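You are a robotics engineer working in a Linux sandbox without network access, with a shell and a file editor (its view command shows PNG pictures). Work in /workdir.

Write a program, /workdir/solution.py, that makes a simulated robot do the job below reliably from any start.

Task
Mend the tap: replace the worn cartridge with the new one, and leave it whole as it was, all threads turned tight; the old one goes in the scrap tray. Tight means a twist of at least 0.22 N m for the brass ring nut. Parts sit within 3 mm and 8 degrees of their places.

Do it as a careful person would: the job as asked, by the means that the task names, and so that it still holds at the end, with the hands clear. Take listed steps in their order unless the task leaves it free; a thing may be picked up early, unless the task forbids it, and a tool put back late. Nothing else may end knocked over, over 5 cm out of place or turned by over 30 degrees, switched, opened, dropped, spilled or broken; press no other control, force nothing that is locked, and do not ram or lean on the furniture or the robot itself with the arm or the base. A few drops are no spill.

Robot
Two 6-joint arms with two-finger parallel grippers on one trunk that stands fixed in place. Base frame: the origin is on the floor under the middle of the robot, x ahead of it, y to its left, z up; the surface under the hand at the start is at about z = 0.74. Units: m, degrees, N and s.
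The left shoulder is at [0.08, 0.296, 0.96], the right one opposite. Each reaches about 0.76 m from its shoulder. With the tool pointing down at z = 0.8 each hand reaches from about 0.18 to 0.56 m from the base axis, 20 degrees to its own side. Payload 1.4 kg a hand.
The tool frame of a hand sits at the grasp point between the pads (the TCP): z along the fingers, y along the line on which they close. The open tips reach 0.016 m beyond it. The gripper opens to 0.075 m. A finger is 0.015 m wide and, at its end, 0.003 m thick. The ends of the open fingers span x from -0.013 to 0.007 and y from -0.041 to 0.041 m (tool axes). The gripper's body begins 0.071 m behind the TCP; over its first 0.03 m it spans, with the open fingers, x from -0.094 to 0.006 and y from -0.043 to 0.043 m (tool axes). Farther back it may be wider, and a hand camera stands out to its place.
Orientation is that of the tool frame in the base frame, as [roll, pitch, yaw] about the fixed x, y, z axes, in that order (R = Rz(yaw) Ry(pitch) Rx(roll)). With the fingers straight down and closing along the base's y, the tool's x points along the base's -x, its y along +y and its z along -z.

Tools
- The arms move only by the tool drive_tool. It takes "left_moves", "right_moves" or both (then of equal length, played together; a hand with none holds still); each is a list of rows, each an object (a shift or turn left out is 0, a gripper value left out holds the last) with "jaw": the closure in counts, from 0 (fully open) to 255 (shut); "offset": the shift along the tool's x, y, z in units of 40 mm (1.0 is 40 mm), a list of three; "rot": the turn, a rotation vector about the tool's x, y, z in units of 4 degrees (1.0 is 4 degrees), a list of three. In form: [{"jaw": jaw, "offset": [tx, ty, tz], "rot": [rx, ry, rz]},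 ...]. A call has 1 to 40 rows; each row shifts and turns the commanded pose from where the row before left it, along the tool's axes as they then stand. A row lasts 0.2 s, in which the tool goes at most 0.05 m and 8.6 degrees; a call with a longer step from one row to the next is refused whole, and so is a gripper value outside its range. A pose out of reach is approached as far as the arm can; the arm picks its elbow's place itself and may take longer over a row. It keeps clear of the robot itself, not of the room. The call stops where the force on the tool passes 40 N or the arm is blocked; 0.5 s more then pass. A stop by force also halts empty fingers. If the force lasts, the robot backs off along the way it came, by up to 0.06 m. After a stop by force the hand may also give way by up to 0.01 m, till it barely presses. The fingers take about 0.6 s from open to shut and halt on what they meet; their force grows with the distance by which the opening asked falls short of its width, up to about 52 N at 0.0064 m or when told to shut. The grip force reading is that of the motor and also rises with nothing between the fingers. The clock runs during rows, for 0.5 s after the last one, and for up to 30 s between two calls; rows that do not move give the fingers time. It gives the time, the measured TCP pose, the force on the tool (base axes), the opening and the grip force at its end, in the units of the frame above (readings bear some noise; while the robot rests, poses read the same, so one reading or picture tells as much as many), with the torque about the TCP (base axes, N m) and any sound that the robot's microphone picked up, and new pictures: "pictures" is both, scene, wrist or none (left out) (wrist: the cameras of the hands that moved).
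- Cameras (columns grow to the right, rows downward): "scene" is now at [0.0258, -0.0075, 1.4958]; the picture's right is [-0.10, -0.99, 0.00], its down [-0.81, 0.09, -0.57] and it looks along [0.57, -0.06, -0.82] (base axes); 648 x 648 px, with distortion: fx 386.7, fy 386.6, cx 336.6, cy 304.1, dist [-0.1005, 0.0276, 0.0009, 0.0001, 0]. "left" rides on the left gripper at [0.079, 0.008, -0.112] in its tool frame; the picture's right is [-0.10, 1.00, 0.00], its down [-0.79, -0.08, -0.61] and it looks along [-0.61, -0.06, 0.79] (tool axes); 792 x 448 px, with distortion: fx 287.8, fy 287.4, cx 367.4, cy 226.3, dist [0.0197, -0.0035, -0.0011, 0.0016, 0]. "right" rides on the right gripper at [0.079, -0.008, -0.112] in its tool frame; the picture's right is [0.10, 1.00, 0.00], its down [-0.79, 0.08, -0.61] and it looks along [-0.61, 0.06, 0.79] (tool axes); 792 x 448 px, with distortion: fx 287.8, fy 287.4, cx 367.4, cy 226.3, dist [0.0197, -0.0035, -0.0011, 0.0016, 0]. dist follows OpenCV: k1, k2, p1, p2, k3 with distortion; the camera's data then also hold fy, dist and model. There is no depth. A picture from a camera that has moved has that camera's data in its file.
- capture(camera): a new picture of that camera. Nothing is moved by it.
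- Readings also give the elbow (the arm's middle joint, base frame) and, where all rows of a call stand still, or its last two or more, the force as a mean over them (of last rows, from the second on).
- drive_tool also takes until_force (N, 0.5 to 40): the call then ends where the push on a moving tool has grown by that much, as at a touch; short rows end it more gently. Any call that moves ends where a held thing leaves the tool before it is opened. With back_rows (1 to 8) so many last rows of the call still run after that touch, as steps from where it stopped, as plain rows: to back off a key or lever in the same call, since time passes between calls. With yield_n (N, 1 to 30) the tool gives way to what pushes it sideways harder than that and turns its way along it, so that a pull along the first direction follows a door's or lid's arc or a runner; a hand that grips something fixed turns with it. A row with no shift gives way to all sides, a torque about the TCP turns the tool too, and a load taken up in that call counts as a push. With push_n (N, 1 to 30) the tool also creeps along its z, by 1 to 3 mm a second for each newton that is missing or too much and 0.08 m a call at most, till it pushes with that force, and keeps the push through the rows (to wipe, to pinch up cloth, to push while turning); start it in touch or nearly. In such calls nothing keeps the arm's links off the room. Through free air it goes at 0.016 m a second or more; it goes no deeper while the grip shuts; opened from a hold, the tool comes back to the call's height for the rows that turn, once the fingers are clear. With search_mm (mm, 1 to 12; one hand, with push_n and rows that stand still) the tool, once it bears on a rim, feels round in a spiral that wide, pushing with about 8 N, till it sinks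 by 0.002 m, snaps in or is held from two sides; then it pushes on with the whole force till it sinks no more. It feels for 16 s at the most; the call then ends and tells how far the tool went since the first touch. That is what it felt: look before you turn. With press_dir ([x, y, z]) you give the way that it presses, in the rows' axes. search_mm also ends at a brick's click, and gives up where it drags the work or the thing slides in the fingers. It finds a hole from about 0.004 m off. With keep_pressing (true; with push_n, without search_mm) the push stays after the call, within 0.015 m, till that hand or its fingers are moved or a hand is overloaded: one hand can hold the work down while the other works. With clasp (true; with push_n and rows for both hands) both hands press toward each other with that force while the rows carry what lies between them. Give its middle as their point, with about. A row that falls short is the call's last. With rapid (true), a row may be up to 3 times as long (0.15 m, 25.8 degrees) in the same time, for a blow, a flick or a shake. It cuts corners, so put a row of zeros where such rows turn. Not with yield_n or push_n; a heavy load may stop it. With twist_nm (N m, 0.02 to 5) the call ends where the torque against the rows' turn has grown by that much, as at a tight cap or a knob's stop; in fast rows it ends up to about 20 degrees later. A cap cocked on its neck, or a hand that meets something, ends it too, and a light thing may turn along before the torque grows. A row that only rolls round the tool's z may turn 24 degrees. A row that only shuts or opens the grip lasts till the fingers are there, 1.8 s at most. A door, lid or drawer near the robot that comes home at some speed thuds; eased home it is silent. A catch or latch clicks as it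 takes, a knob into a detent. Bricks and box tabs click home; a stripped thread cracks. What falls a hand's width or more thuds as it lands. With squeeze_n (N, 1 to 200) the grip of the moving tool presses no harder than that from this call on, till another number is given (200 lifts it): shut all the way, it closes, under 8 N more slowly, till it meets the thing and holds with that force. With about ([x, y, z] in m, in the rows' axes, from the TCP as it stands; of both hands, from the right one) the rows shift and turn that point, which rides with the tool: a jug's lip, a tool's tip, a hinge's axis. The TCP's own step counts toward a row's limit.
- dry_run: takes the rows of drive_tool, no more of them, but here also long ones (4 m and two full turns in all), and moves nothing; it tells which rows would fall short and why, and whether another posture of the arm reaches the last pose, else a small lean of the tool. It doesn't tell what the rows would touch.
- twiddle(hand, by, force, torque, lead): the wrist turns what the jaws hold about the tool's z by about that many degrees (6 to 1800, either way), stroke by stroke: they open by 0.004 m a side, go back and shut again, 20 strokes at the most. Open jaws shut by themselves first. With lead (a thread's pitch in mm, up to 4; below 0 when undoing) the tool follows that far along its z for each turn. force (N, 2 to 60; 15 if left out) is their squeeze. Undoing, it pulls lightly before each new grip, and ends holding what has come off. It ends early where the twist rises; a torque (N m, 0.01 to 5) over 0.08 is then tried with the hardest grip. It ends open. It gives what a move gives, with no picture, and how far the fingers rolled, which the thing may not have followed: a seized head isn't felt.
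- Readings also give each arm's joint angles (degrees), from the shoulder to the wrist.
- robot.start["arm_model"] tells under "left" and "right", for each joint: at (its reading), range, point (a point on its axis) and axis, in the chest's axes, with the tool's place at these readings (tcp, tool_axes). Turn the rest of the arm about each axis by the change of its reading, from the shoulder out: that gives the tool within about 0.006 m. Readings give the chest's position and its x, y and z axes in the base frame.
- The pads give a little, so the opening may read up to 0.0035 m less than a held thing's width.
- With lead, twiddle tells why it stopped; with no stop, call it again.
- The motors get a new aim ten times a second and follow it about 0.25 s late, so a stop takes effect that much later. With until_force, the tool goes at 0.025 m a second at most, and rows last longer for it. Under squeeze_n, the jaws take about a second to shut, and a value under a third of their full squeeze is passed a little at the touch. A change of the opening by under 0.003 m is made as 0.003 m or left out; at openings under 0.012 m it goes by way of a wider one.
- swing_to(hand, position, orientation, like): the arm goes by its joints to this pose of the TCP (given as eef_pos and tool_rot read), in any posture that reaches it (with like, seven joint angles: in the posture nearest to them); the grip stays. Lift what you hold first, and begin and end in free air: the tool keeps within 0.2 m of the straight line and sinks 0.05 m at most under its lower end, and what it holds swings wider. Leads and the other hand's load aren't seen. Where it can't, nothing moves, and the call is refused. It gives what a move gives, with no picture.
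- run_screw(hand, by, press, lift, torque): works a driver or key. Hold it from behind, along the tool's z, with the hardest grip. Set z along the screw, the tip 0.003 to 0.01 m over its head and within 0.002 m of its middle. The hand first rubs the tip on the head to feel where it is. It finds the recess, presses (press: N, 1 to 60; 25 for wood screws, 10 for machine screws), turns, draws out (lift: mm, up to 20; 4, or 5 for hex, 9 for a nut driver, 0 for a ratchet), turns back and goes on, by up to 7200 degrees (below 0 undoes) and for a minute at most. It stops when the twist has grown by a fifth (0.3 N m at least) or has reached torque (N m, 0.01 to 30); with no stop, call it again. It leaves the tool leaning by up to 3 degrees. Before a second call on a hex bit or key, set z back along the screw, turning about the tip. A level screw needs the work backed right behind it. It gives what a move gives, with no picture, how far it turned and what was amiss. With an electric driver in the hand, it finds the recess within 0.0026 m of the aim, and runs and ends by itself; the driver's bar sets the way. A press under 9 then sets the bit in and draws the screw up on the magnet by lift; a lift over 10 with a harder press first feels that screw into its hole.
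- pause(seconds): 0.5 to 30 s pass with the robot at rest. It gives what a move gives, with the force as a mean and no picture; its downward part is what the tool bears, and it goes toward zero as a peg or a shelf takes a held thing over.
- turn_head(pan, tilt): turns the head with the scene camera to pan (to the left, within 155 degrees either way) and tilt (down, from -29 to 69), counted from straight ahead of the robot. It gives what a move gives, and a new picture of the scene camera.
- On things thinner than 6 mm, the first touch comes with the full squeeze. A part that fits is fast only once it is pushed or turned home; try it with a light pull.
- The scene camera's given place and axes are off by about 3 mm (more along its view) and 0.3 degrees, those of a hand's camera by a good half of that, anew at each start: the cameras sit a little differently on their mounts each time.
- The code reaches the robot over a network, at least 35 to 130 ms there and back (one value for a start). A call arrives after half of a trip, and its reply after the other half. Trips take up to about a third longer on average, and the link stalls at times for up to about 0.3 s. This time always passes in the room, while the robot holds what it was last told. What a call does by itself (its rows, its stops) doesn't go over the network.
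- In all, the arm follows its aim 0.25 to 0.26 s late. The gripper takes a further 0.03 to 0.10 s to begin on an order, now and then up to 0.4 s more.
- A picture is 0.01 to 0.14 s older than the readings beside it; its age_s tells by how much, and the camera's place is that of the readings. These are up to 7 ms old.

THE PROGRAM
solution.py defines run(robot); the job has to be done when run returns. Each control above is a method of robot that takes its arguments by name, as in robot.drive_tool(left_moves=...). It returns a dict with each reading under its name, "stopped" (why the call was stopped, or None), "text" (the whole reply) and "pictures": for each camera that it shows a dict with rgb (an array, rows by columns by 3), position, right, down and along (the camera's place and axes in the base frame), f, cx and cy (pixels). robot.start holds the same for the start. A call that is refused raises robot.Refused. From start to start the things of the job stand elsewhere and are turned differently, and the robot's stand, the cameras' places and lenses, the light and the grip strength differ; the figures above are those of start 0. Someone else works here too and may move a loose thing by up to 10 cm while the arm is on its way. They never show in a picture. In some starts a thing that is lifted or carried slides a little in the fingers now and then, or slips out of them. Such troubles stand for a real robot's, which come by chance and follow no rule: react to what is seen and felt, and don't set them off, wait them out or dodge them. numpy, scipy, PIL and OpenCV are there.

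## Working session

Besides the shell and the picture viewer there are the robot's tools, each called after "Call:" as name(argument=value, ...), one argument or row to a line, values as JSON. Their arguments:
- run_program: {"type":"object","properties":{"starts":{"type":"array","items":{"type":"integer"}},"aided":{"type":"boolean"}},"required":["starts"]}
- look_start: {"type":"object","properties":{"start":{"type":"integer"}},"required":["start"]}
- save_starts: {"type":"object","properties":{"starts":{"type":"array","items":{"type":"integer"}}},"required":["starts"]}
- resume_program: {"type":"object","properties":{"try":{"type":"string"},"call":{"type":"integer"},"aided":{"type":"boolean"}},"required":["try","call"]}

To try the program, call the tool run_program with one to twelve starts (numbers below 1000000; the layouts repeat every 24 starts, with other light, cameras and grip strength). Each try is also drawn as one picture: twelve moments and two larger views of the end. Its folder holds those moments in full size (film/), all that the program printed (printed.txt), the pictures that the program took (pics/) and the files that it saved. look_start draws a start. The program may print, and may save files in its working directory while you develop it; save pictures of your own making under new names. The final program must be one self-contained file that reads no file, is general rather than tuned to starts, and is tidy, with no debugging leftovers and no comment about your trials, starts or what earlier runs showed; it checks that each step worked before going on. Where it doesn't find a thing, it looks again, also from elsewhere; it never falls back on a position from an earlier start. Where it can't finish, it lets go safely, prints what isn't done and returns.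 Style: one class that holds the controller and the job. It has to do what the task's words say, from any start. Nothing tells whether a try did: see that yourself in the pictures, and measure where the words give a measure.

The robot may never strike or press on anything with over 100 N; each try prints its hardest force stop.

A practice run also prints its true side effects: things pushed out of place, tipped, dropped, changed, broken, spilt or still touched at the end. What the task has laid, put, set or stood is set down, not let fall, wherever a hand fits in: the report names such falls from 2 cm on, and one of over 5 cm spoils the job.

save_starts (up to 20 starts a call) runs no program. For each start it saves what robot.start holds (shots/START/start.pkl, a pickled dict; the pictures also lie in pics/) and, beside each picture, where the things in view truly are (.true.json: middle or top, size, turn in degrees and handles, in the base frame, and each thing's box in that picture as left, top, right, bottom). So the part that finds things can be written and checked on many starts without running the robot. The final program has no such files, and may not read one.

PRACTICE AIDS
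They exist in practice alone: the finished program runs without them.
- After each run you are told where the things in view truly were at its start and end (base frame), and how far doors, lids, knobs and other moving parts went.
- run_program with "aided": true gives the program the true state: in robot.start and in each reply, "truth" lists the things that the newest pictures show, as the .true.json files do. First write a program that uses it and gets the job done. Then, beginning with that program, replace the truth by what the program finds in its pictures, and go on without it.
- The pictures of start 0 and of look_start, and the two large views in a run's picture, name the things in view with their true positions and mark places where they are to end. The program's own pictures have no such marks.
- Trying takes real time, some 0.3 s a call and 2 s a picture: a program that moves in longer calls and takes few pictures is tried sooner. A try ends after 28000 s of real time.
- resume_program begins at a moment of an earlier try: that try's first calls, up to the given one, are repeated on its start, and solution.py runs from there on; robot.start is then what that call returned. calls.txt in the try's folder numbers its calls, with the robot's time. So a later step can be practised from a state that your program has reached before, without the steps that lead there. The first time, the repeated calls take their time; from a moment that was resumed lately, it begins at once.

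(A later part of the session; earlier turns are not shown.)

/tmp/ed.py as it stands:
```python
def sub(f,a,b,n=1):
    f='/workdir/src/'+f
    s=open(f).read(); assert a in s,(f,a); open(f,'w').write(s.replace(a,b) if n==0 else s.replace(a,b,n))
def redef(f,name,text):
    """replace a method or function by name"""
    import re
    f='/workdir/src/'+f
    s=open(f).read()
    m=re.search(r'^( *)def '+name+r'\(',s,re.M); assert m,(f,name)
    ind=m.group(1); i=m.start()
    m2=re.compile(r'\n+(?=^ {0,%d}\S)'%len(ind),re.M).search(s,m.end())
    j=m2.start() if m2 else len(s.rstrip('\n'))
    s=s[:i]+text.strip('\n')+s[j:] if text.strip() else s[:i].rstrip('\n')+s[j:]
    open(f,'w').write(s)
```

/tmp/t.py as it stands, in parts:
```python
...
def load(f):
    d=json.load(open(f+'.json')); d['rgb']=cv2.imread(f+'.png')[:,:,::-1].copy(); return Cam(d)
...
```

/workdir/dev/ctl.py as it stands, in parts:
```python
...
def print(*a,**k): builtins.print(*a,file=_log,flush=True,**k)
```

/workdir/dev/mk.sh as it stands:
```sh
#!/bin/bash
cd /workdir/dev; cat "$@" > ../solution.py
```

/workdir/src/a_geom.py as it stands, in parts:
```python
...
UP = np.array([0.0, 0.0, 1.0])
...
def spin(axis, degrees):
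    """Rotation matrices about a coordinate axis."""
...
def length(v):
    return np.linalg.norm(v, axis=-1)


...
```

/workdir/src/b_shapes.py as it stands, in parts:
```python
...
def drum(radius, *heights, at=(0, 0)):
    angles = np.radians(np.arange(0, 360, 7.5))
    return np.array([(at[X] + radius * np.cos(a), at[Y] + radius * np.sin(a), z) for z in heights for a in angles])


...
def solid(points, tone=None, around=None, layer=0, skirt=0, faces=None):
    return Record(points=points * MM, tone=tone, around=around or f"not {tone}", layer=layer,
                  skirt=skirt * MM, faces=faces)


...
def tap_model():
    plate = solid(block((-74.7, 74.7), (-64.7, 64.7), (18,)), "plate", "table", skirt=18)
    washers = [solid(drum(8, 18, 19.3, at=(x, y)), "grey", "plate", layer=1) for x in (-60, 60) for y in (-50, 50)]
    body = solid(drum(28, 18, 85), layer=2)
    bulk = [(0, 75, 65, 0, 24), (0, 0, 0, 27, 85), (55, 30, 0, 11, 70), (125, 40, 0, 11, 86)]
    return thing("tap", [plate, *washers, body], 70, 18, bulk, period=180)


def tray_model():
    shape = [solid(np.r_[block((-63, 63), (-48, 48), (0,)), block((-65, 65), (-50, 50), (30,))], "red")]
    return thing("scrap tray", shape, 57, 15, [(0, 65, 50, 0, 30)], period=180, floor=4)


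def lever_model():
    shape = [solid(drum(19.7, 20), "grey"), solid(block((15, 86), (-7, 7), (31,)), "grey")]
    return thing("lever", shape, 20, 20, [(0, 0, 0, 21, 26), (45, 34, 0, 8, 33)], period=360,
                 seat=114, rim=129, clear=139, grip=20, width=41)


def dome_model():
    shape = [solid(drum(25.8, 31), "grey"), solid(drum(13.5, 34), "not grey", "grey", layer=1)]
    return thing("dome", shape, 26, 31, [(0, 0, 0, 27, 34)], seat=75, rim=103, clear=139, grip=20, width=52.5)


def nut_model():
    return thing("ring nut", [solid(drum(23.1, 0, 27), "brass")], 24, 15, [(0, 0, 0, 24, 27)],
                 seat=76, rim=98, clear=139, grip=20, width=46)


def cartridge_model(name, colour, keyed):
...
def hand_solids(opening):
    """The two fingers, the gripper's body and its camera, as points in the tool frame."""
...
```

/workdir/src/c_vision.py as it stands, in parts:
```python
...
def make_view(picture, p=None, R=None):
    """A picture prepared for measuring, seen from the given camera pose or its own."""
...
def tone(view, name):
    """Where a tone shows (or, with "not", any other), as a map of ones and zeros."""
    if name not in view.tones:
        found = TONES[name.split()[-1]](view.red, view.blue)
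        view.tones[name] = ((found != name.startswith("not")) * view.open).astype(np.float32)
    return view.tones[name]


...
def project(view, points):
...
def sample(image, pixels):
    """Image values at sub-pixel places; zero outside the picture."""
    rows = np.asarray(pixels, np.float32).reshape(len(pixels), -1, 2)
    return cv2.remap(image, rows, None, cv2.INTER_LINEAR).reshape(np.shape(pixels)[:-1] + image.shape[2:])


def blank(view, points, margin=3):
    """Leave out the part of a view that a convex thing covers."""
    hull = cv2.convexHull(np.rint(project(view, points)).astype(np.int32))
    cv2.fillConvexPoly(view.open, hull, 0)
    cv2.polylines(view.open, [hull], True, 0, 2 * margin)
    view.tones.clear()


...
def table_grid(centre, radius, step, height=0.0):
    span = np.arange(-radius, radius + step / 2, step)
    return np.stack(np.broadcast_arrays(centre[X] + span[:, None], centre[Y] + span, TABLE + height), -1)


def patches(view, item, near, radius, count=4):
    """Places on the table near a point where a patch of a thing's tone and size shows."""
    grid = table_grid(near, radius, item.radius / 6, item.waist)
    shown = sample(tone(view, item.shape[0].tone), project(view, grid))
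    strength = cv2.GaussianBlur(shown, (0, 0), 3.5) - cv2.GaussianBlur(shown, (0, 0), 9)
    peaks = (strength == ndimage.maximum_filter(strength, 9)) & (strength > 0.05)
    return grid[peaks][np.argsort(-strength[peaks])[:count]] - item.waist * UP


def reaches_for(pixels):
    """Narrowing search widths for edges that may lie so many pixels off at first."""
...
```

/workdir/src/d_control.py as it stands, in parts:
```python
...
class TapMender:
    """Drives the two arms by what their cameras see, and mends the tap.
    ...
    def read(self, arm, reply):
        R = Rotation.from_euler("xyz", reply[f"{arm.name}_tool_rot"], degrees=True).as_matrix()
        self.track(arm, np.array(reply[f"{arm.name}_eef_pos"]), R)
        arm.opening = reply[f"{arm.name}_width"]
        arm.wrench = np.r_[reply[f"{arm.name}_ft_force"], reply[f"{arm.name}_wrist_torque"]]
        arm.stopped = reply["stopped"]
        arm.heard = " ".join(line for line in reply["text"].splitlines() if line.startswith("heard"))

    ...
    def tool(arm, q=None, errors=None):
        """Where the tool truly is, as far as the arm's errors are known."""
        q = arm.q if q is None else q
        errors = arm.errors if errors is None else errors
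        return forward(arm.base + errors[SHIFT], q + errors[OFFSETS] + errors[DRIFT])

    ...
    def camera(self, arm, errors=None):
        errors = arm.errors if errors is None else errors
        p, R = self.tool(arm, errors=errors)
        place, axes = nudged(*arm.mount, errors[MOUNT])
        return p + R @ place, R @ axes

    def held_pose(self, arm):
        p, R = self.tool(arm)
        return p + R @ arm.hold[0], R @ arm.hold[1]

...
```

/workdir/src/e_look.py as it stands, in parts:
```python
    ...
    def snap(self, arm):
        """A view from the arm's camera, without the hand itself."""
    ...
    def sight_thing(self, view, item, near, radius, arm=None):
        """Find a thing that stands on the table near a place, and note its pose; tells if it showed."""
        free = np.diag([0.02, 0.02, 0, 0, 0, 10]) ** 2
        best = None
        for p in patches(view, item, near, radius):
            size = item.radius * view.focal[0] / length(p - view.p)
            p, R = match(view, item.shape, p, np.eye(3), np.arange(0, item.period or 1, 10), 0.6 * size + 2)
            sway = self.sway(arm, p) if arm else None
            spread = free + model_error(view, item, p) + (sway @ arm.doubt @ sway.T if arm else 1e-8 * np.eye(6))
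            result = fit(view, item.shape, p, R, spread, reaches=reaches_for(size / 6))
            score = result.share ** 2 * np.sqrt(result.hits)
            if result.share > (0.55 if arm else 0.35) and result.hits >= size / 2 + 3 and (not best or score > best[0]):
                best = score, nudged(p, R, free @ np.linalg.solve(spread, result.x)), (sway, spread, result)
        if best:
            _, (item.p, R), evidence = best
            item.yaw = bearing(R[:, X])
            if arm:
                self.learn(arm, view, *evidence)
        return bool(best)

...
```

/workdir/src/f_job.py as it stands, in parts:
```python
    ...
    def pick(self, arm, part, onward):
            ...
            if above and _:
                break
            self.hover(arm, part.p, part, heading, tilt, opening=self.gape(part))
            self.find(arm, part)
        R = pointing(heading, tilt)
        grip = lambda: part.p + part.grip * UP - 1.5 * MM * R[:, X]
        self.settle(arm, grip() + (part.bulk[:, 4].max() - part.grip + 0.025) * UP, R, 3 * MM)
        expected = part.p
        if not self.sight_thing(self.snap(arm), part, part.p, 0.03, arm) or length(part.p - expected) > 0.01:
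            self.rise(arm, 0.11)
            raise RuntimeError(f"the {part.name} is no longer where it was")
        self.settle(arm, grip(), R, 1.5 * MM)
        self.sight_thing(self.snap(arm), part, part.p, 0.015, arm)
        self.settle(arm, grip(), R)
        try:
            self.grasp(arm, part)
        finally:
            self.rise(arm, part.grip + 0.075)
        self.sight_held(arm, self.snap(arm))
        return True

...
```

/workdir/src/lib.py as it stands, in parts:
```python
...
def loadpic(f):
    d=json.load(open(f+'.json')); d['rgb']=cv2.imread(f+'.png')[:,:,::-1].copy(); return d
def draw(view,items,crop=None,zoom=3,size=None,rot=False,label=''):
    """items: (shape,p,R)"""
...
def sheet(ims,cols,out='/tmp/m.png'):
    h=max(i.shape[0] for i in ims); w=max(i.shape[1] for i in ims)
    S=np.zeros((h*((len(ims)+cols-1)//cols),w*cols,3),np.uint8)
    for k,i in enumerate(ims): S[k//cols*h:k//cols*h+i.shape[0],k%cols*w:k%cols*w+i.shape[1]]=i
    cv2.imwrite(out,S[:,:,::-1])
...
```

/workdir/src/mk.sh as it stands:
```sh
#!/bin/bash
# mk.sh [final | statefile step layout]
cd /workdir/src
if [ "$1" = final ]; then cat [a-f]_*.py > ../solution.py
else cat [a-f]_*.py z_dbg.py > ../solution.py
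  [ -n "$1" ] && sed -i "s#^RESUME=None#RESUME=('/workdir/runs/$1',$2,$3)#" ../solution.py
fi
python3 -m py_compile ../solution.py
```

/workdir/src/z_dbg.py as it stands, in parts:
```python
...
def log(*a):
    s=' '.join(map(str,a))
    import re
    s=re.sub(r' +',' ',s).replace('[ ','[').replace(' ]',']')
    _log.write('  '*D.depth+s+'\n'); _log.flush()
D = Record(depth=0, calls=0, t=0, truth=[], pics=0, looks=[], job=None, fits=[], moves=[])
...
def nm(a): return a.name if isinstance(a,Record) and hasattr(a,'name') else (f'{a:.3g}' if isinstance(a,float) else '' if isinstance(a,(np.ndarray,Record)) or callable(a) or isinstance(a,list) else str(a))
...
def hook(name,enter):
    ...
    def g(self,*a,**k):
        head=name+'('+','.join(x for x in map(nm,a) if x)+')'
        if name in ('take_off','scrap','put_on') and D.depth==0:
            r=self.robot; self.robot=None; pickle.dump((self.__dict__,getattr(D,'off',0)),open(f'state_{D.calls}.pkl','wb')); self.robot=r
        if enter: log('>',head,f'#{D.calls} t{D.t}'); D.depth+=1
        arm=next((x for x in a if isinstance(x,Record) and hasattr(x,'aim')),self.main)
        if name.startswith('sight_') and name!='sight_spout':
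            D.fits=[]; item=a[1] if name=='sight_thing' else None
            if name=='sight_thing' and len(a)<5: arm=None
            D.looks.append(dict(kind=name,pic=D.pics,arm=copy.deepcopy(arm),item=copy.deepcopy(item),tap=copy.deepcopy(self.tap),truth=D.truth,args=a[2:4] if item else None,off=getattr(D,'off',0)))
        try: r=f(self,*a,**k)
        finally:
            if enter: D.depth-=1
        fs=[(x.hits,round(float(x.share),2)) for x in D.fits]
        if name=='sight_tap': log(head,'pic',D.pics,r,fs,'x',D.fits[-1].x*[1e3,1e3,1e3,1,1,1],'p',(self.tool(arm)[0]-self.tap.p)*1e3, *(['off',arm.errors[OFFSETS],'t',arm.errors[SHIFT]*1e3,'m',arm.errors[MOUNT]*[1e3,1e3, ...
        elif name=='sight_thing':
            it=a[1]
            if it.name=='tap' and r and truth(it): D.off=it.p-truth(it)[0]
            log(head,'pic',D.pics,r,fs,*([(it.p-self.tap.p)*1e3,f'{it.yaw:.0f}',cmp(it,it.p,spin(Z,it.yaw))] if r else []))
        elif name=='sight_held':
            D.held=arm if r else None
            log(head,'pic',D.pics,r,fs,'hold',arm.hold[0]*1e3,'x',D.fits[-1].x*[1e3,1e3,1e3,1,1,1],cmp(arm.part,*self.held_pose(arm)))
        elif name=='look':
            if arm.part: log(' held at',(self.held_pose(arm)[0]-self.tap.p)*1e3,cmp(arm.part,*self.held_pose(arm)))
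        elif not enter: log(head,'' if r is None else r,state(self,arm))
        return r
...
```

```bash
cd /workdir/src; ls ../runs/022_start4/pics | head -5; cat >> lib.py <<'EOF'
exec(''.join(open(f'/workdir/src/{f}.py').read() for f in ('d_control','e_look','f_job')))
TN={'lever':'tap lever','dome':'chrome dome','ring nut':'brass ring nut','worn cartridge':'worn cartridge','new cartridge':'new cartridge','scrap tray':'scrap tray','tap':'chrome dome'}
def truth_of(T,name):
    L=[t for t in T if t['name']==TN.get(name) and 'centre' in t]
    if not L: return None
    t=L[0]; p=np.array(t['centre']); yaw=t['yaw']; p[2]=t['foot_top_z'][0]
    if name=='lever': p=p-spin(Z,yaw)@[0.0325,0,0]
    if 'cartridge' in name: yaw-=90; p=p-spin(Z,yaw)@[0.001,0,0]
    return p,yaw,t.get('tilt')
def models():
    J=TapMender.__new__(TapMender)
    return {m.name:m for m in (tap_model(),tray_model(),lever_model(),dome_model(),nut_model(),cartridge_model("worn cartridge", "brown", keyed=False),cartridge_model("new cartridge", "blue", keyed=True))}
class Run:
    def __init__(s,d):
        s.d=glob.glob('/workdir/runs/'+d)[0]; s.looks,s.moves=pickle.load(open(s.d+'/looks.pkl','rb'))
        s.files=sorted(f[:-4] for f in glob.glob(s.d+'/pics/*.png') if not os.path.basename(f).startswith('000'))
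    def look(s,pic,kind=None): return [l for l in s.looks if l['pic']==pic and (kind is None or l['kind']==kind)][0]
    def view(s,l):
        J=TapMender.__new__(TapMender); arm=l['arm']; pic=loadpic(s.files[l['pic']-1])
        v=make_view(pic,*J.camera(arm)); p,R=J.tool(arm)
        for pts in hand_solids(arm.opening): blank(v,p+pts@R.T)
        return v
EOF
cat > /tmp/t7.py <<'EOF'
exec(open('/workdir/src/lib.py').read())
import sys
r=Run(sys.argv[1]); ims=[]; M=models()
for k in map(int,sys.argv[3:]):
    l=r.look(k); v=r.view(l); it=l['item'] or l['arm'].part
    t=truth_of(l['truth'],it.name) if sys.argv[2]=='t' else None
    if t: p,R=t[0]+l['off'],spin(Z,t[1])
    elif l['item']: p,R=it.p,spin(Z,it.yaw)
    else: p,R=TapMender.held_pose(TapMender.__new__(TapMender),l['arm'])
    c=project(v,p+it.waist*UP); h=int(max(60,1.6*it.radius*v.focal[0]/length(p+it.waist*UP-v.p)))
    ims.append(draw(v,[(M[it.name].shape,p,R)],crop=(c,h),size=420,label=f'{k} {it.name}'))
sheet(ims,3)
EOF
python3 /tmp/t7.py 022_start4 t 9 14 15 25 47 48 45 46 31
```

```text
000_left.json
000_left.png
000_right.json
000_right.png
000_scene.json
```

View /tmp/m.png

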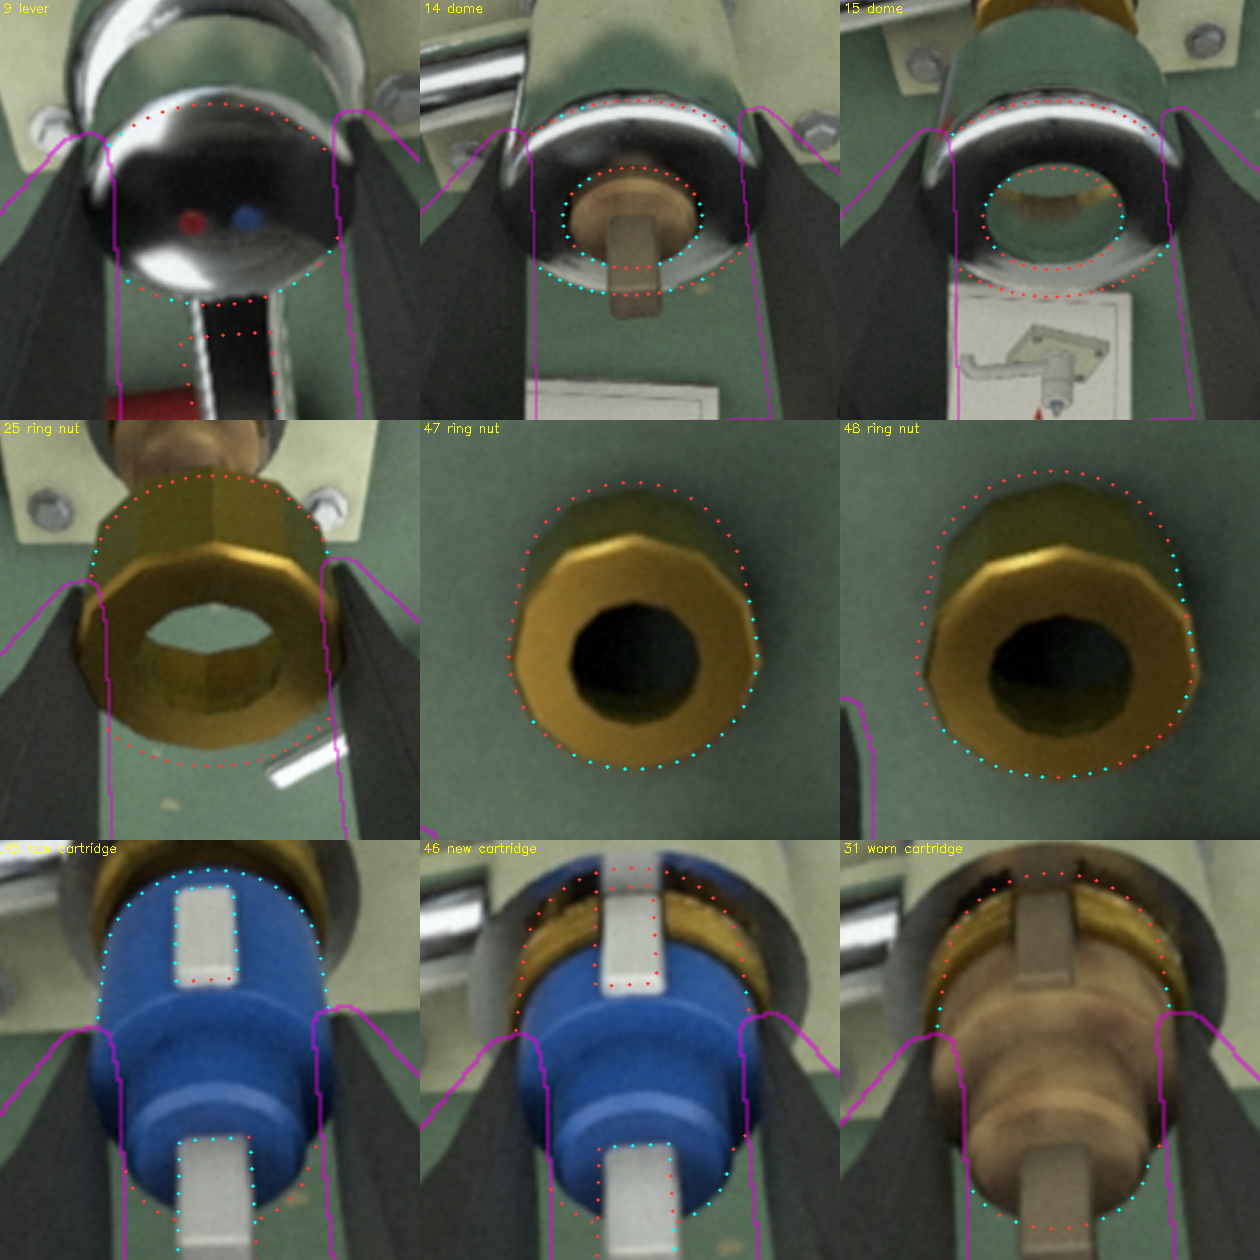

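```bash
cd /workdir/src; cat > /tmp/t8.py <<'EOF'
exec(open('/workdir/src/lib.py').read())
r=Run('022_start4')
seen=set()
for k in (9,15,25,26,45,47):
    for t in r.look(k)['truth']:
        if t['name'] not in seen or 'nut' in t['name']: print(k,{a:b for a,b in t.items() if a not in('box','boxes')}); seen.add(t['name'])
print(json.load(open(r.files[24]+'.json')))
EOF
python3 /tmp/t8.py | cut -c1-420
```

```text
9 {'name': 'new cartridge', 'centre': [0.472, -0.116, 0.773], 'size': [0.035, 0.037, 0.066], 'yaw': 128.0, 'tilt': 0, 'foot_top_z': [0.74, 0.806]}
9 {'name': 'chrome dome', 'centre': [0.49, 0.3, 0.832], 'size': [0.054, 0.054, 0.034], 'yaw': -90.0, 'tilt': 0, 'foot_top_z': [0.815, 0.849]}
9 {'name': 'tap lever', 'centre': [0.49, 0.268, 0.871], 'size': [0.107, 0.042, 0.033], 'yaw': -90.0, 'tilt': 0, 'foot_top_z': [0.854, 0.888]}
9 {'name': 'scrap tray', 'top': [0.455, 0.033, 0.744], 'size': [0.116, 0.086], 'yaw': -86.0}
9 {'name': 'leaflet', 'centre': [0.776, 0.103, 0.873], 'size': [0.42, 0.193, 0.265], 'yaw': -101.0, 'tilt': 0, 'foot_top_z': [0.74, 1.005]}
9 {'name': '60 mm tile wedge', 'centre': [0.305, -0.31, 0.746], 'size': [0.06, 0.014, 0.011], 'yaw': -99.0, 'tilt': 0, 'foot_top_z': [0.74, 0.751]}
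15 {'name': 'brass ring nut', 'centre': [0.49, 0.3, 0.83], 'size': [0.047, 0.047, 0.027], 'yaw': -90.0, 'tilt': 0, 'foot_top_z': [0.816, 0.843]}
15 {'name': 'worn cartridge', 'centre': [0.489, 0.3, 0.838], 'size': [0.035, 0.037, 0.066], 'yaw': -90.0, 'tilt': 0, 'foot_top_z': [0.805, 0.871]}
25 {'name': 'brass ring nut', 'centre': [0.485, 0.301, 0.9], 'size': [0.047, 0.047, 0.027], 'yaw': -31.0, 'tilt': 1, 'foot_top_z': [0.887, 0.914]}
26 {'name': 'brass ring nut', 'centre': [0.396, 0.162, 0.834], 'size': [0.047, 0.047, 0.027], 'yaw': 153.0, 'tilt': 0, 'foot_top_z': [0.82, 0.847]}
45 {'name': 'brass ring nut', 'centre': [0.394, 0.162, 0.753], 'size': [0.047, 0.047, 0.027], 'yaw': 154.0, 'tilt': 0, 'foot_top_z': [0.74, 0.767]}
47 {'name': 'brass ring nut', 'centre': [0.394, 0.162, 0.753], 'size': [0.047, 0.047, 0.027], 'yaw': 154.0, 'tilt': 0, 'foot_top_z': [0.74, 0.767]}
{'position': [0.4947, 0.2158, 1.0146], 'right': [-0.9977, -0.0247, 0.0622], 'down': [0.0225, 0.7528, 0.6578], 'along': [-0.0631, 0.6577, -0.7506], 'f': 287.8, 'cx': 367.4, 'cy': 226.3, 'fy': 287.4, 'dist': [0.0197, -0.0035, -0.0011, 0.0016, 0], 'model': 'radial', 'age_s': 0.024}
```

```bash
cd /workdir/src; python3 - <<'EOF'
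exec(open('/tmp/ed.py').read())
redef('c_vision.py','patches','''
def patches(view, item, near, radius, count=4):
    """Places on the table near a point where a patch of a thing's tone and size shows."""
    grid = table_grid(near, radius + 3 * item.radius, item.radius / 6, item.waist)
    shown = sample(tone(view, item.shape[0].tone), project(view, grid))
    strength = cv2.GaussianBlur(shown, (0, 0), 3.5) - cv2.GaussianBlur(shown, (0, 0), 9)
    peaks = (strength == ndimage.maximum_filter(strength, 9)) & (strength > 0.05)
    peaks &= length((grid - near)[..., :2]) < radius + item.radius
    return grid[peaks][np.argsort(-strength[peaks])[:count]] - item.waist * UP
''')
sub('b_shapes.py','[solid(drum(23.1, 0, 27), "brass")], 24, 15, [(0, 0, 0, 24, 27)],','[solid(np.r_[drum(23.1, 0.5, 24.5), drum(21, 27)], "brass")], 24, 15, [(0, 0, 0, 24, 27)],')
sub('e_look.py','for p in patches(view, item, near, radius):','for p in patches(view, item, near, radius) if radius else [near]:')
sub('f_job.py','self.sight_thing(self.snap(arm), part, part.p, 0.03, arm)','self.sight_thing(self.snap(arm), part, part.p, 0, arm)')
sub('f_job.py','self.sight_thing(self.snap(arm), part, part.p, 0.015, arm)','self.sight_thing(self.snap(arm), part, part.p, 0, arm)')
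EOF
./mk.sh 022_start4/state_228.pkl 6 4
cat > /workdir/src/lg <<'EOF'
#!/bin/bash
# lg run [from-pattern] [n] 
sed 's/ lead\[.*//; s/ off \[.*//' /workdir/runs/$1/log.txt | sed -n "/${2:-.}/,\$p" | grep -Ev "${4:-^NOTHING}" | cut -c1-175 | head -${3:-1000}
EOF
chmod +x lg
```

```text
(no output)
```

Call:
resume_program(
  try="022_start4",
  call=228,
  aided=true,
)

```text
start 4: the program ran to its end; ended at 301 s after 0 calls; force stops 0; side effects: none; picture: runs/023_start4/film.png
truly, at the start (base frame, m): new cartridge middle [0.472, -0.116, 0.773], turned 128.0 degrees; chrome dome middle [0.49, 0.3, 0.832], turned -90.0 degrees; tap lever middle [0.49, 0.268, 0.871], turned -90.0 degrees; scrap tray top [0.455, 0.033, 0.744], turned -86.0 degrees; 60 mm tile wedge middle [0.305, -0.31, 0.746], turned -99.0 degrees; scrap tray middle [0.455, 0.033, 0.755], turned -86.0 degrees
truly, at the end (base frame, m): new cartridge middle [0.487, 0.3, 0.839], turned -90.0 degrees; brass ring nut middle [0.394, 0.162, 0.753], turned 154.0 degrees; chrome dome middle [0.324, 0.564, 0.757], turned -51.0 degrees; tap lever middle [0.407, 0.475, 0.757], turned 30.0 degrees; worn cartridge middle [0.454, 0.032, 0.777], turned -120.0 degrees; scrap tray top [0.455, 0.033, 0.744], turned -86.0 degrees; scrap tray middle [0.455, 0.033, 0.755], turned -86.0 degrees; leaflet middle [0.776, 0.103, 0.873], turned -101.0 degrees; 60 mm tile wedge middle [0.305, -0.31, 0.746], turned -99.0 degrees
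FAILED robot; self.robot=None; pickle.dump((self.__dict__,getattr(D,'off',0)),open(f'state_{D.calls}.pkl','wb')); self.robot=r
                                   ~~~~~~~~~~~^^^^^^^^^^^^^^^^^^^^^^^^^^^^^^^^^^^^^^^^^^^^^^^^^^^^^^^^^^^^^^^^^^^^^^
AttributeError: Can't get local object 'run.<locals>.<lambda>'
```

```bash
cd /workdir/src; python3 - <<'EOF'
exec(open('/tmp/ed.py').read())
sub('z_dbg.py',"r=self.robot; self.robot=None; pickle.dump((self.__dict__,getattr(D,'off',0)),open(f'state_{D.calls}.pkl','wb')); self.robot=r",
"pickle.dump(({k:v for k,v in self.__dict__.items() if k!='robot' and not callable(v)},getattr(D,'off',0)),open(f'state_{D.calls}.pkl','wb'))")
EOF
./mk.sh 022_start4/state_228.pkl 6 4; grep -n "^RESUME" ../solution.py
```

```text
1369:RESUME=('/workdir/runs/022_start4/state_228.pkl',6,4)
```

Call:
resume_program(
  try="022_start4",
  call=228,
  aided=true,
)

```text
start 4: the program ran to its end; ended at 492 s after 118 calls; force stops 0; side effects: none; picture: runs/024_start4/film.png
truly, at the start (base frame, m): new cartridge middle [0.472, -0.116, 0.773], turned 128.0 degrees; chrome dome middle [0.49, 0.3, 0.832], turned -90.0 degrees; tap lever middle [0.49, 0.268, 0.871], turned -90.0 degrees; scrap tray top [0.455, 0.033, 0.744], turned -86.0 degrees; 60 mm tile wedge middle [0.305, -0.31, 0.746], turned -99.0 degrees; scrap tray middle [0.455, 0.033, 0.755], turned -86.0 degrees
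truly, at the end (base frame, m): new cartridge middle [0.489, 0.3, 0.838], turned -91.0 degrees; brass ring nut middle [0.49, 0.3, 0.83], turned -44.0 degrees; tap lever middle [0.407, 0.475, 0.757], turned 30.0 degrees; worn cartridge middle [0.454, 0.032, 0.777], turned -120.0 degrees; scrap tray top [0.455, 0.033, 0.744], turned -86.0 degrees; scrap tray middle [0.455, 0.033, 0.755], turned -86.0 degrees; leaflet middle [0.776, 0.103, 0.873], turned -101.0 degrees; 60 mm tile wedge middle [0.305, -0.31, 0.746], turned -99.0 degrees
FAILED            ~^^^^^^^^^^^^^
  File "solution.py", line 1267, in put_on
    self.screw_on() if part is self.nut else self.push_on(part)
    ~~~~~~~~~~~~~^^
  File "solution.py", line 1235, in screw_on
    raise RuntimeError("the ring nut doesn't get tight")
RuntimeError: the ring nut doesn't get tight
```

```bash
cd /workdir/src; ./lg 024_start4 . 130
```

```text
> put_on(ring nut) #228 t0
  > pick(left,ring nut) #228 t0
    travel(left,0.07) #229 t306.2 l p[-91.5 -139. 96.3] h-80 tl5.0,0.8 w70.4 F[-1.2 1. 0.9] Tz0.04
    > find(left,ring nut) #229 t306.2
      sight_thing(ring nut,0.13,left) pic 1 True [(39, 0.83)] [-93.9 -139.8 0.] -1 ERR [2.1 -1.8 0.] yaw 0.0 tilt 0.0/0
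    settle(left,0.003) True #231 t307.5 l p[-93.5 -140.8 51.8] h-80 tl5.1,0.1 w70.4 F[2.9 -0.6 0.1] Tz-0.03
    sight_thing(ring nut,0,left) pic 2 True [(51, 0.89)] [-94.4 -139.9 0.] -6 ERR [1.6 -1.9 0.] yaw 0.0 tilt 0.0/0
    settle(left,0.0015) True #233 t308.6 l p[-94.8 -141.2 19.1] h-80 tl5.0,-0.2 w70.4 F[-2.3 0.6 1.9] Tz0.04
    sight_thing(ring nut,0,left) pic 3 True [(63, 0.95)] [-94.2 -140.2 0.] -1 ERR [1.8 -2.2 0.] yaw 0.0 tilt 0.0/0
    settle(left) True #234 t308.6 l p[-94.7 -141.4 19.8] h-80 tl5.1,-0.1 w70.4 F[-2.3 0.6 1.9] Tz0.04
    grasp(left,ring nut) #235 t309.8 l p[-95.2 -141.2 18.3] h-80 tl5.0,-0.2 w46.2 F[1.4 -0.2 2.6] Tz0.01
    rise(left,0.095) #236 t311.4 l p[-97.9 -140. 92.5] h-80 tl4.6,-0.8 w46.2 F[0.1 0.2 -3.4] Tz0.02
    sight_held(left) pic 4 True [(38, 0.9)] hold [1.3 0.1 20.2] x [0.3 -1.2 -2. 0.4 0.1 0.3] ERR [2.1 -2.8 -1.7] yaw 0.0 tilt 1.0/1
  > offer(ring nut,0.083) #237 t311.4
    travel(left,None) #238 t317.8 l p[-1.9 -1. 171.1] h100 tl5.6,0.8 w46.2 F[-1. -0.1 -0.9] Tz-0.02
    sight_held(left) pic 5 True [(30, 0.71)] hold [1.4 0.1 20.2] x [0. -0. 0. -0.4 -0.2 0.6] ERR [0.6 0.8 -4.] yaw 0.0 tilt 1.0/1
    sight_tap(left) pic 5 True [(104, 0.94)] x [0. -0.2 0.2 -0.1 0. 0.2] p [-3. -0.8 171.1]
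     held at [-3.4 -0.2 150.9] ERR [0.6 0.8 -4.1] yaw 0.0 tilt 1.0/1
    settle(left,0.002) True #241 t319.4 l p[0.6 -0.3 158.1] h99 tl5.8,-0.1 w46.2 F[7.6 -0.3 0.9] Tz-0.01
    > align() #241 t319.4
      settle(left,0.0007) False #245 t322.8 l p[2.2 -1. 122.4] h99 tl5.8,-0.5 w46.2 F[6.3 0. -1.8] Tz0.02
      sight_held(left) pic 6 True [(33, 0.79)] hold [1.5 -0. 20.] x [0.1 -0.2 0.1 -0.1 -0. 0.3] ERR [0.7 1. -3.6] yaw 0.0 tilt 0.4/1
      sight_tap(left) pic 6 True [(92, 0.87)] x [0.2 -0.4 0. -0.2 -0. 0.] p [1.5 -0.4 122.4]
       held at [1.6 0.2 102.4] ERR [0.6 1.2 -3.6] yaw 0.0 tilt 0.3/1
      settle(left,0.0007) False #250 t326.0 l p[-0.2 -0.5 123.2] h99 tl5.9,0.1 w46.2 F[0.1 -0.3 0.5] Tz0.02
      sight_held(left) pic 7 True [(39, 0.95)] hold [1.6 0. 19.9] x [0. -0.1 0.1 -0.2 -0.1 0.5] ERR [-0.2 -0.3 -3.7] yaw 0.0 tilt 0.4/1
      sight_tap(left) pic 7 True [(96, 0.89)] x [-0.5 -0.6 -0.5 -0.1 0.1 -0.1] p [-0.7 -0.3 123.7]
       held at [-0.8 0.2 103.7] ERR [0.2 0.2 -3.3] yaw 0.0 tilt 0.3/1
    sink(left) True #257 t330.7 l p[-0.3 0.2 103.3] h99 tl6.4,0.0 w46.2 F[3.1 0. -0.2] Tz0.00
  sink(left) False #261 t333.7 l p[-0.1 -0.4 100.6] h99 tl6.2,-0.1 w46.2 F[-1. 0.7 4.8] Tz-0.04
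  wind(98.6,-94.1,6.22,7.8) #262 t344.1 l p[0.6 -0.1 96.3] h-94 tl6.5,-0.1 w46.2 F[7.9 0.8 -3.9] Tz0.06
  release(left,tap) #264 t345.8 l p[0.6 -0.1 95.9] h-94 tl6.5,-0.2 w70.1 F[0.1 0.4 -1.9] Tz-0.01
  wind(-93.9,95.9,6.22) #265 t352.0 l p[3. 1.8 104.2] h96 tl6.1,-0.8 w70.1 F[3.9 0. -0.8] Tz-0.07
  sight_tap(left) pic 8 True [(87, 0.79)] x [-0.5 -0.3 -0.4 -0. 0.1 0.1] p [2.3 2.3 104.8]
  settle(left,0.0015) True #267 t352.8 l p[-0.6 2.6 101.7] h96 tl6.2,0.1 w70.1 F[-3.5 0.6 1.7] Tz-0.04
  grasp(left,ring nut) #268 t354.5 l p[0.4 2.7 101.4] h96 tl6.3,-0.2 w45.3 F[-1.3 1.1 1.9] Tz-0.03
  wind(96.4,-94.1,6.22,7.8) #269 t366.0 l p[0.7 -2.2 100.7] h-94 tl7.2,0.1 w45.3 F[8.6 1.6 -0.2] Tz0.08
  release(left,tap) #271 t367.7 l p[-1.7 -2.1 99.1] h-94 tl7.2,-0.3 w70.4 F[4. -0.3 0.4] Tz-0.01
  wind(-93.9,95.9,6.22) #272 t373.9 l p[0.4 2.6 99.2] h96 tl6.4,0.0 w70.4 F[2.4 -0.8 -0.6] Tz-0.03
  sight_tap(left) pic 9 True [(84, 0.79)] x [-0.9 0.4 -0.3 0.1 0.1 0.1] p [0. 2.9 99.6]
  settle(left,0.0015) True #273 t373.9 l p[0. 2.9 99.6] h96 tl6.2,0.1 w70.4 F[2.4 -0.8 -0.6] Tz-0.03
  grasp(left,ring nut) #274 t375.7 l p[0.9 3.5 99.9] h96 tl6.4,-0.2 w46.5 F[1.4 -0.6 -0.2] Tz-0.02
  wind(95.9,-94.1,6.22,7.8) #275 t382.0 l p[0.6 -2.7 98.8] h-94 tl6.7,0.3 w46.5 F[9.7 1.7 0.] Tz0.05
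  release(left,tap) #277 t383.7 l p[0.9 -2.7 98.6] h-94 tl6.7,0.4 w70.4 F[3.3 0.5 -0.4] Tz0.05
  wind(-93.9,95.9,6.22) #278 t389.9 l p[-0.6 1.4 97.9] h96 tl6.3,0.2 w70.4 F[4.8 -0.4 -1.] Tz-0.02
  sight_tap(left) pic 10 True [(84, 0.8)] x [-0.6 -0.4 -0.3 -0. 0.1 0.1] p [-1.2 1.9 98.5]
  settle(left,0.0015) True #279 t389.9 l p[-1.2 1.9 98.5] h96 tl6.2,0.2 w70.4 F[4.8 -0.4 -1.] Tz-0.02
  grasp(left,ring nut) #280 t391.6 l p[0.9 2.4 98.3] h96 tl6.3,-0.2 w46.5 F[6.3 -0.4 0.1] Tz-0.04
  wind(96.1,-94.1,6.22,7.8) #281 t398.4 l p[0.8 -1.8 97.4] h-94 tl6.4,-0.0 w46.2 F[8.7 0.5 0.5] Tz0.09
  release(left,tap) #283 t400.1 l p[0.9 -1.8 97.1] h-94 tl6.4,-0.0 w70.4 F[4.2 -0.2 0.8] Tz0.05
  wind(-93.9,95.9,6.22) #284 t406.3 l p[-0.8 1.8 97.4] h96 tl6.4,0.4 w70.4 F[3. 1. -0.4] Tz-0.02
  sight_tap(left) pic 11 True [(90, 0.83)] x [-0.3 -0.3 -0.4 0. 0.1 0.1] p [-1.2 2.4 97.8]
  settle(left,0.0015) True #285 t406.3 l p[-1.2 2.4 97.8] h96 tl6.3,0.4 w70.4 F[3. 1. -0.4] Tz-0.02
  grasp(left,ring nut) #286 t407.5 l p[0.7 2.5 97.8] h96 tl6.3,-0.1 w45.3 F[4.5 -0.6 -0.1] Tz0.02
  wind(96.3,-94.1,6.22,4.5) #288 t420.4 l p[0.8 -2.5 96.3] h-93 tl7.1,0.1 w45.3 F[4.9 2. 0.5] Tz0.09
  release(left,tap) #290 t422.1 l p[1.1 -2.5 96.3] h-93 tl7.1,0.2 w70.1 F[3.1 0.9 -0.3] Tz0.02
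  wind(-93.2,95.9,6.22) #291 t428.3 l p[-0. -0. 96.] h96 tl6.2,0.3 w70.1 F[3.2 -0.6 0.3] Tz-0.02
  sight_tap(left) pic 12 True [(87, 0.83)] x [-0.5 -0.5 -0.6 -0.1 0.1 0.1] p [-0.6 0.7 96.6]
  settle(left,0.0015) True #292 t428.3 l p[-0.6 0.7 96.6] h96 tl6.2,0.3 w70.1 F[3.2 -0.6 0.3] Tz-0.02
  grasp(left,ring nut) #293 t430.1 l p[0.8 1.1 96.7] h96 tl6.3,-0.1 w46.5 F[3.7 -0.4 -0.2] Tz-0.07
  !! 294 ['stopped in row 40 (left hand): the torque grew by the amount asked; the commanded pose is now the measured one']
  wind(95.9,-94.1,6.22,4.5) #294 t442.1 l p[2.7 -1.2 95.5] h-57 tl6.7,0.3 w45.3 F[1. -0.2 0.] Tz-0.12
  release(left,tap) #297 t445.0 l p[2.7 -1.3 95.6] h-58 tl6.7,0.3 w70.4 F[0.1 0.6 0.1] Tz-0.05
  wind(-57.6,95.9,6.22) #298 t450.1 l p[-0.1 0.9 96.5] h96 tl6.4,0.3 w70.4 F[2.9 -0.5 -1.2] Tz-0.03
  sight_tap(left) pic 13 True [(88, 0.83)] x [-0.6 -0.2 -0.4 0. 0.1 0.1] p [-0.6 1.3 97.]
  settle(left,0.0015) True #299 t450.1 l p[-0.6 1.3 97.] h96 tl6.3,0.2 w70.4 F[2.9 -0.5 -1.2] Tz-0.03
  grasp(left,ring nut) #300 t451.9 l p[1. 1.8 97.1] h96 tl6.4,-0.2 w45.9 F[4. -0.1 -0.3] Tz-0.06
  !! 301 ['stopped in row 3 (left hand): the torque grew by the amount asked; the commanded pose is now the measured one']
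  wind(96.4,-94.1,6.22,4.5) #301 t453.1 l p[1.3 0.1 97.1] h93 tl5.1,-0.3 w45.6 F[2.2 0.2 0.7] Tz-0.21
  release(left,tap) #304 t455.9 l p[2.1 0.3 97.1] h94 tl5.2,-0.4 w69.4 F[0.7 -0.6 0.3] Tz-0.05
  wind(93.6,95.9,6.22) #305 t456.7 l p[-0.7 3.3 95.3] h97 tl6.8,-0.1 w69.4 F[6.2 1. -1.] Tz-0.04
  sight_tap(left) pic 14 True [(83, 0.82)] x [0. -0. 0.1 0.1 0. -0.] p [-1.6 2.9 95.4]
  settle(left,0.0015) True #308 t458.3 l p[0.6 1.9 95.3] h96 tl6.5,0.1 w69.4 F[0.9 0.1 0.3] Tz-0.01
  grasp(left,ring nut) #309 t459.4 l p[1.3 1.4 94.9] h96 tl6.3,0.0 w45.9 F[-5. -0.5 -0.2] Tz0.03
  !! 310 ['stopped in row 3 (left hand): the torque grew by the amount asked; the commanded pose is now the measured one']
  wind(95.6,-94.1,6.22,4.5) #310 t460.4 l p[1. 0.2 95.1] h94 tl5.9,-0.1 w45.6 F[0.4 0. -1.] Tz-0.24
  release(left,tap) #313 t463.3 l p[1.4 0.4 95.] h94 tl6.0,-0.1 w69.4 F[1.2 0. -1.1] Tz-0.06
  wind(94.2,95.9,6.22) #314 t464.0 l p[-0.3 1.7 94.6] h97 tl6.5,0.1 w69.4 F[5.3 0.4 0.] Tz-0.06
  sight_tap(left) pic 15 True [(80, 0.78)] x [-0. -0.2 -0.2 -0. 0. 0.] p [-0.9 1.7 94.8]
  settle(left,0.0015) True #315 t464.0 l p[-0.9 1.7 94.8] h97 tl6.4,0.2 w69.4 F[5.3 0.4 0.] Tz-0.06
  grasp(left,ring nut) #316 t465.8 l p[0.5 2.2 94.5] h97 tl6.5,-0.0 w45.9 F[2.4 -0.6 -0.7] Tz-0.05
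  !! 317 ['stopped in row 3 (left hand): the torque grew by the amount asked; the commanded pose is now the measured one']
  wind(97.2,-94.1,6.22,4.5) #317 t466.9 l p[1.2 0.8 94.5] h94 tl6.0,-0.1 w45.6 F[1.7 1.1 -0.2] Tz-0.22
  release(left,tap) #320 t469.8 l p[1.1 0.8 94.2] h94 tl6.0,-0.1 w69.8 F[3.5 1.1 0.5] Tz-0.07
  wind(94.2,95.9,6.22) #321 t470.5 l p[-0.7 2.3 94.7] h97 tl6.6,0.2 w69.8 F[5.3 -0.7 -0.7] Tz-0.03
  sight_tap(left) pic 16 True [(84, 0.81)] x [-0.1 0. -0.2 0. 0. 0.] p [-1.5 2.2 94.7]
  settle(left,0.0015) True #323 t471.4 l p[-1. 1.4 95.8] h96 tl6.2,0.2 w69.8 F[2.3 -0.5 -0.5] Tz0.02
  grasp(left,ring nut) #324 t473.1 l p[0.5 1.3 95.5] h96 tl6.1,-0.1 w45.9 F[-2.8 -1.4 -1.] Tz0.01
  !! 325 ['stopped in row 3 (left hand): the torque grew by the amount asked; the commanded pose is now the measured one']
  wind(96.4,-94.1,6.22,4.5) #325 t474.2 l p[1.2 0.4 95.2] h92 tl5.8,-0.2 w45.6 F[1.1 0.7 0.7] Tz-0.23
  release(left,tap) #328 t477.1 l p[1.8 0.6 95.3] h93 tl5.8,-0.3 w70.4 F[2.3 0.2 0.5] Tz-0.03
  wind(93.4,95.9,6.22) #329 t477.9 l p[-0.7 1.6 95.] h97 tl6.3,0.3 w70.4 F[5.5 -0.4 -1.4] Tz-0.02
  sight_tap(left) pic 17 True [(86, 0.81)] x [-0. -0.1 0. -0. 0. 0.] p [-1.6 1.4 95.3]
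  settle(left,0.0015) True #332 t479.4 l p[0.3 1.6 96.8] h96 tl6.2,0.0 w70.4 F[0. -0.4 -1.8] Tz0.02
  grasp(left,ring nut) #333 t481.1 l p[0.9 1.4 96.7] h96 tl6.2,-0.2 w45.9 F[1.4 -0.7 0.2] Tz0.03
  !! 334 ['stopped in row 3 (left hand): the torque grew by the amount asked; the commanded pose is now the measured one']
  wind(95.7,-94.1,6.22,4.5) #334 t482.2 l p[1.2 0.5 96.2] h92 tl5.8,0.0 w45.3 F[2.9 0.9 1.4] Tz-0.18
  release(left,tap) #337 t485.1 l p[1.9 0.6 96.1] h93 tl5.9,-0.1 w70.4 F[2.6 0.2 0.6] Tz-0.05
  wind(93,95.9,6.22) #338 t485.8 l p[-1.3 2.5 95.5] h98 tl6.6,-0.0 w70.4 F[5.5 0.4 -1.] Tz-0.05
  sight_tap(left) pic 18 True [(87, 0.82)] x [0. 0.2 -0.1 0.1 0. 0.] p [-2. 2. 95.9]
  settle(left,0.0015) True #341 t487.4 l p[-0.3 1.4 94.4] h96 tl6.2,0.2 w70.4 F[-3.6 0.9 -0.6] Tz0.03
  grasp(left,ring nut) #342 t488.6 l p[0.9 1.5 94.7] h96 tl6.3,0.1 w45.9 F[-2.3 -0.4 0.3] Tz0.01
  !! 343 ['stopped in row 3 (left hand): the torque grew by the amount asked; the commanded pose is now the measured one']
  wind(95.9,-94.1,6.22,4.5) #343 t489.6 l p[1. 0.4 94.8] h93 tl5.9,-0.1 w45.6 F[1.5 0.8 0.9] Tz-0.26
  release(left,tap) #346 t492.5 l p[1.6 0.4 94.5] h94 tl5.9,-0.1 w69.4 F[-0.4 0.1 -0.4] Tz-0.08
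Traceback (most recent call last):
 File "solution.py", line 1377, in run
 try: job.mend()
 ~~~~~~~~^^
 File "solution.py", line 1279, in mend
 step(part)
 ~~~~^^^^^^
 File "solution.py", line 1344, in g
 try: r=f(self,*a,**k)
 ~^^^^^^^^^^^^^
 File "solution.py", line 1267, in put_on
 self.screw_on() if part is self.nut else self.push_on(part)
 ~~~~~~~~~~~~~^^
 File "solution.py", line 1235, in screw_on
 raise RuntimeError("the ring nut doesn't get tight")
RuntimeError: the ring nut doesn't get tight
```

```bash
cd /workdir/src; ls ../runs/024_start4/pics | head -4; cat > /tmp/t7.py <<'EOF'
exec(open('/workdir/src/lib.py').read())
import sys
ims=[]; M=models()
for spec in sys.argv[2:]:
    d,k,*nm=spec.split(':'); k=int(k); r=Run(d+'*')
    l=r.look(k); v=r.view(l); it=M[nm[0]] if nm else l['item'] or l['arm'].part
    t=truth_of(l['truth'],it.name) if sys.argv[1]=='t' else None
    if t: p,R=t[0]+l['off'],spin(Z,t[1])
    elif l['item']: p,R=it.p,spin(Z,it.yaw)
    else: p,R=TapMender.held_pose(TapMender.__new__(TapMender),l['arm'])
    c=project(v,p+it.waist*UP); h=int(max(60,1.6*it.radius*v.focal[0]/length(p+it.waist*UP-v.p)))
    ims.append(draw(v,[(M[it.name].shape,p,R)],crop=(c,h),size=420,label=f'{spec} {it.name}'))
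sheet(ims,3)
EOF
python3 /tmp/t7.py t "022:17:ring nut" "022:18:ring nut" "024:16:ring nut" 024:5 024:7 024:3
```

```text
265_left.json
265_left.png
267_left.json
267_left.png
```

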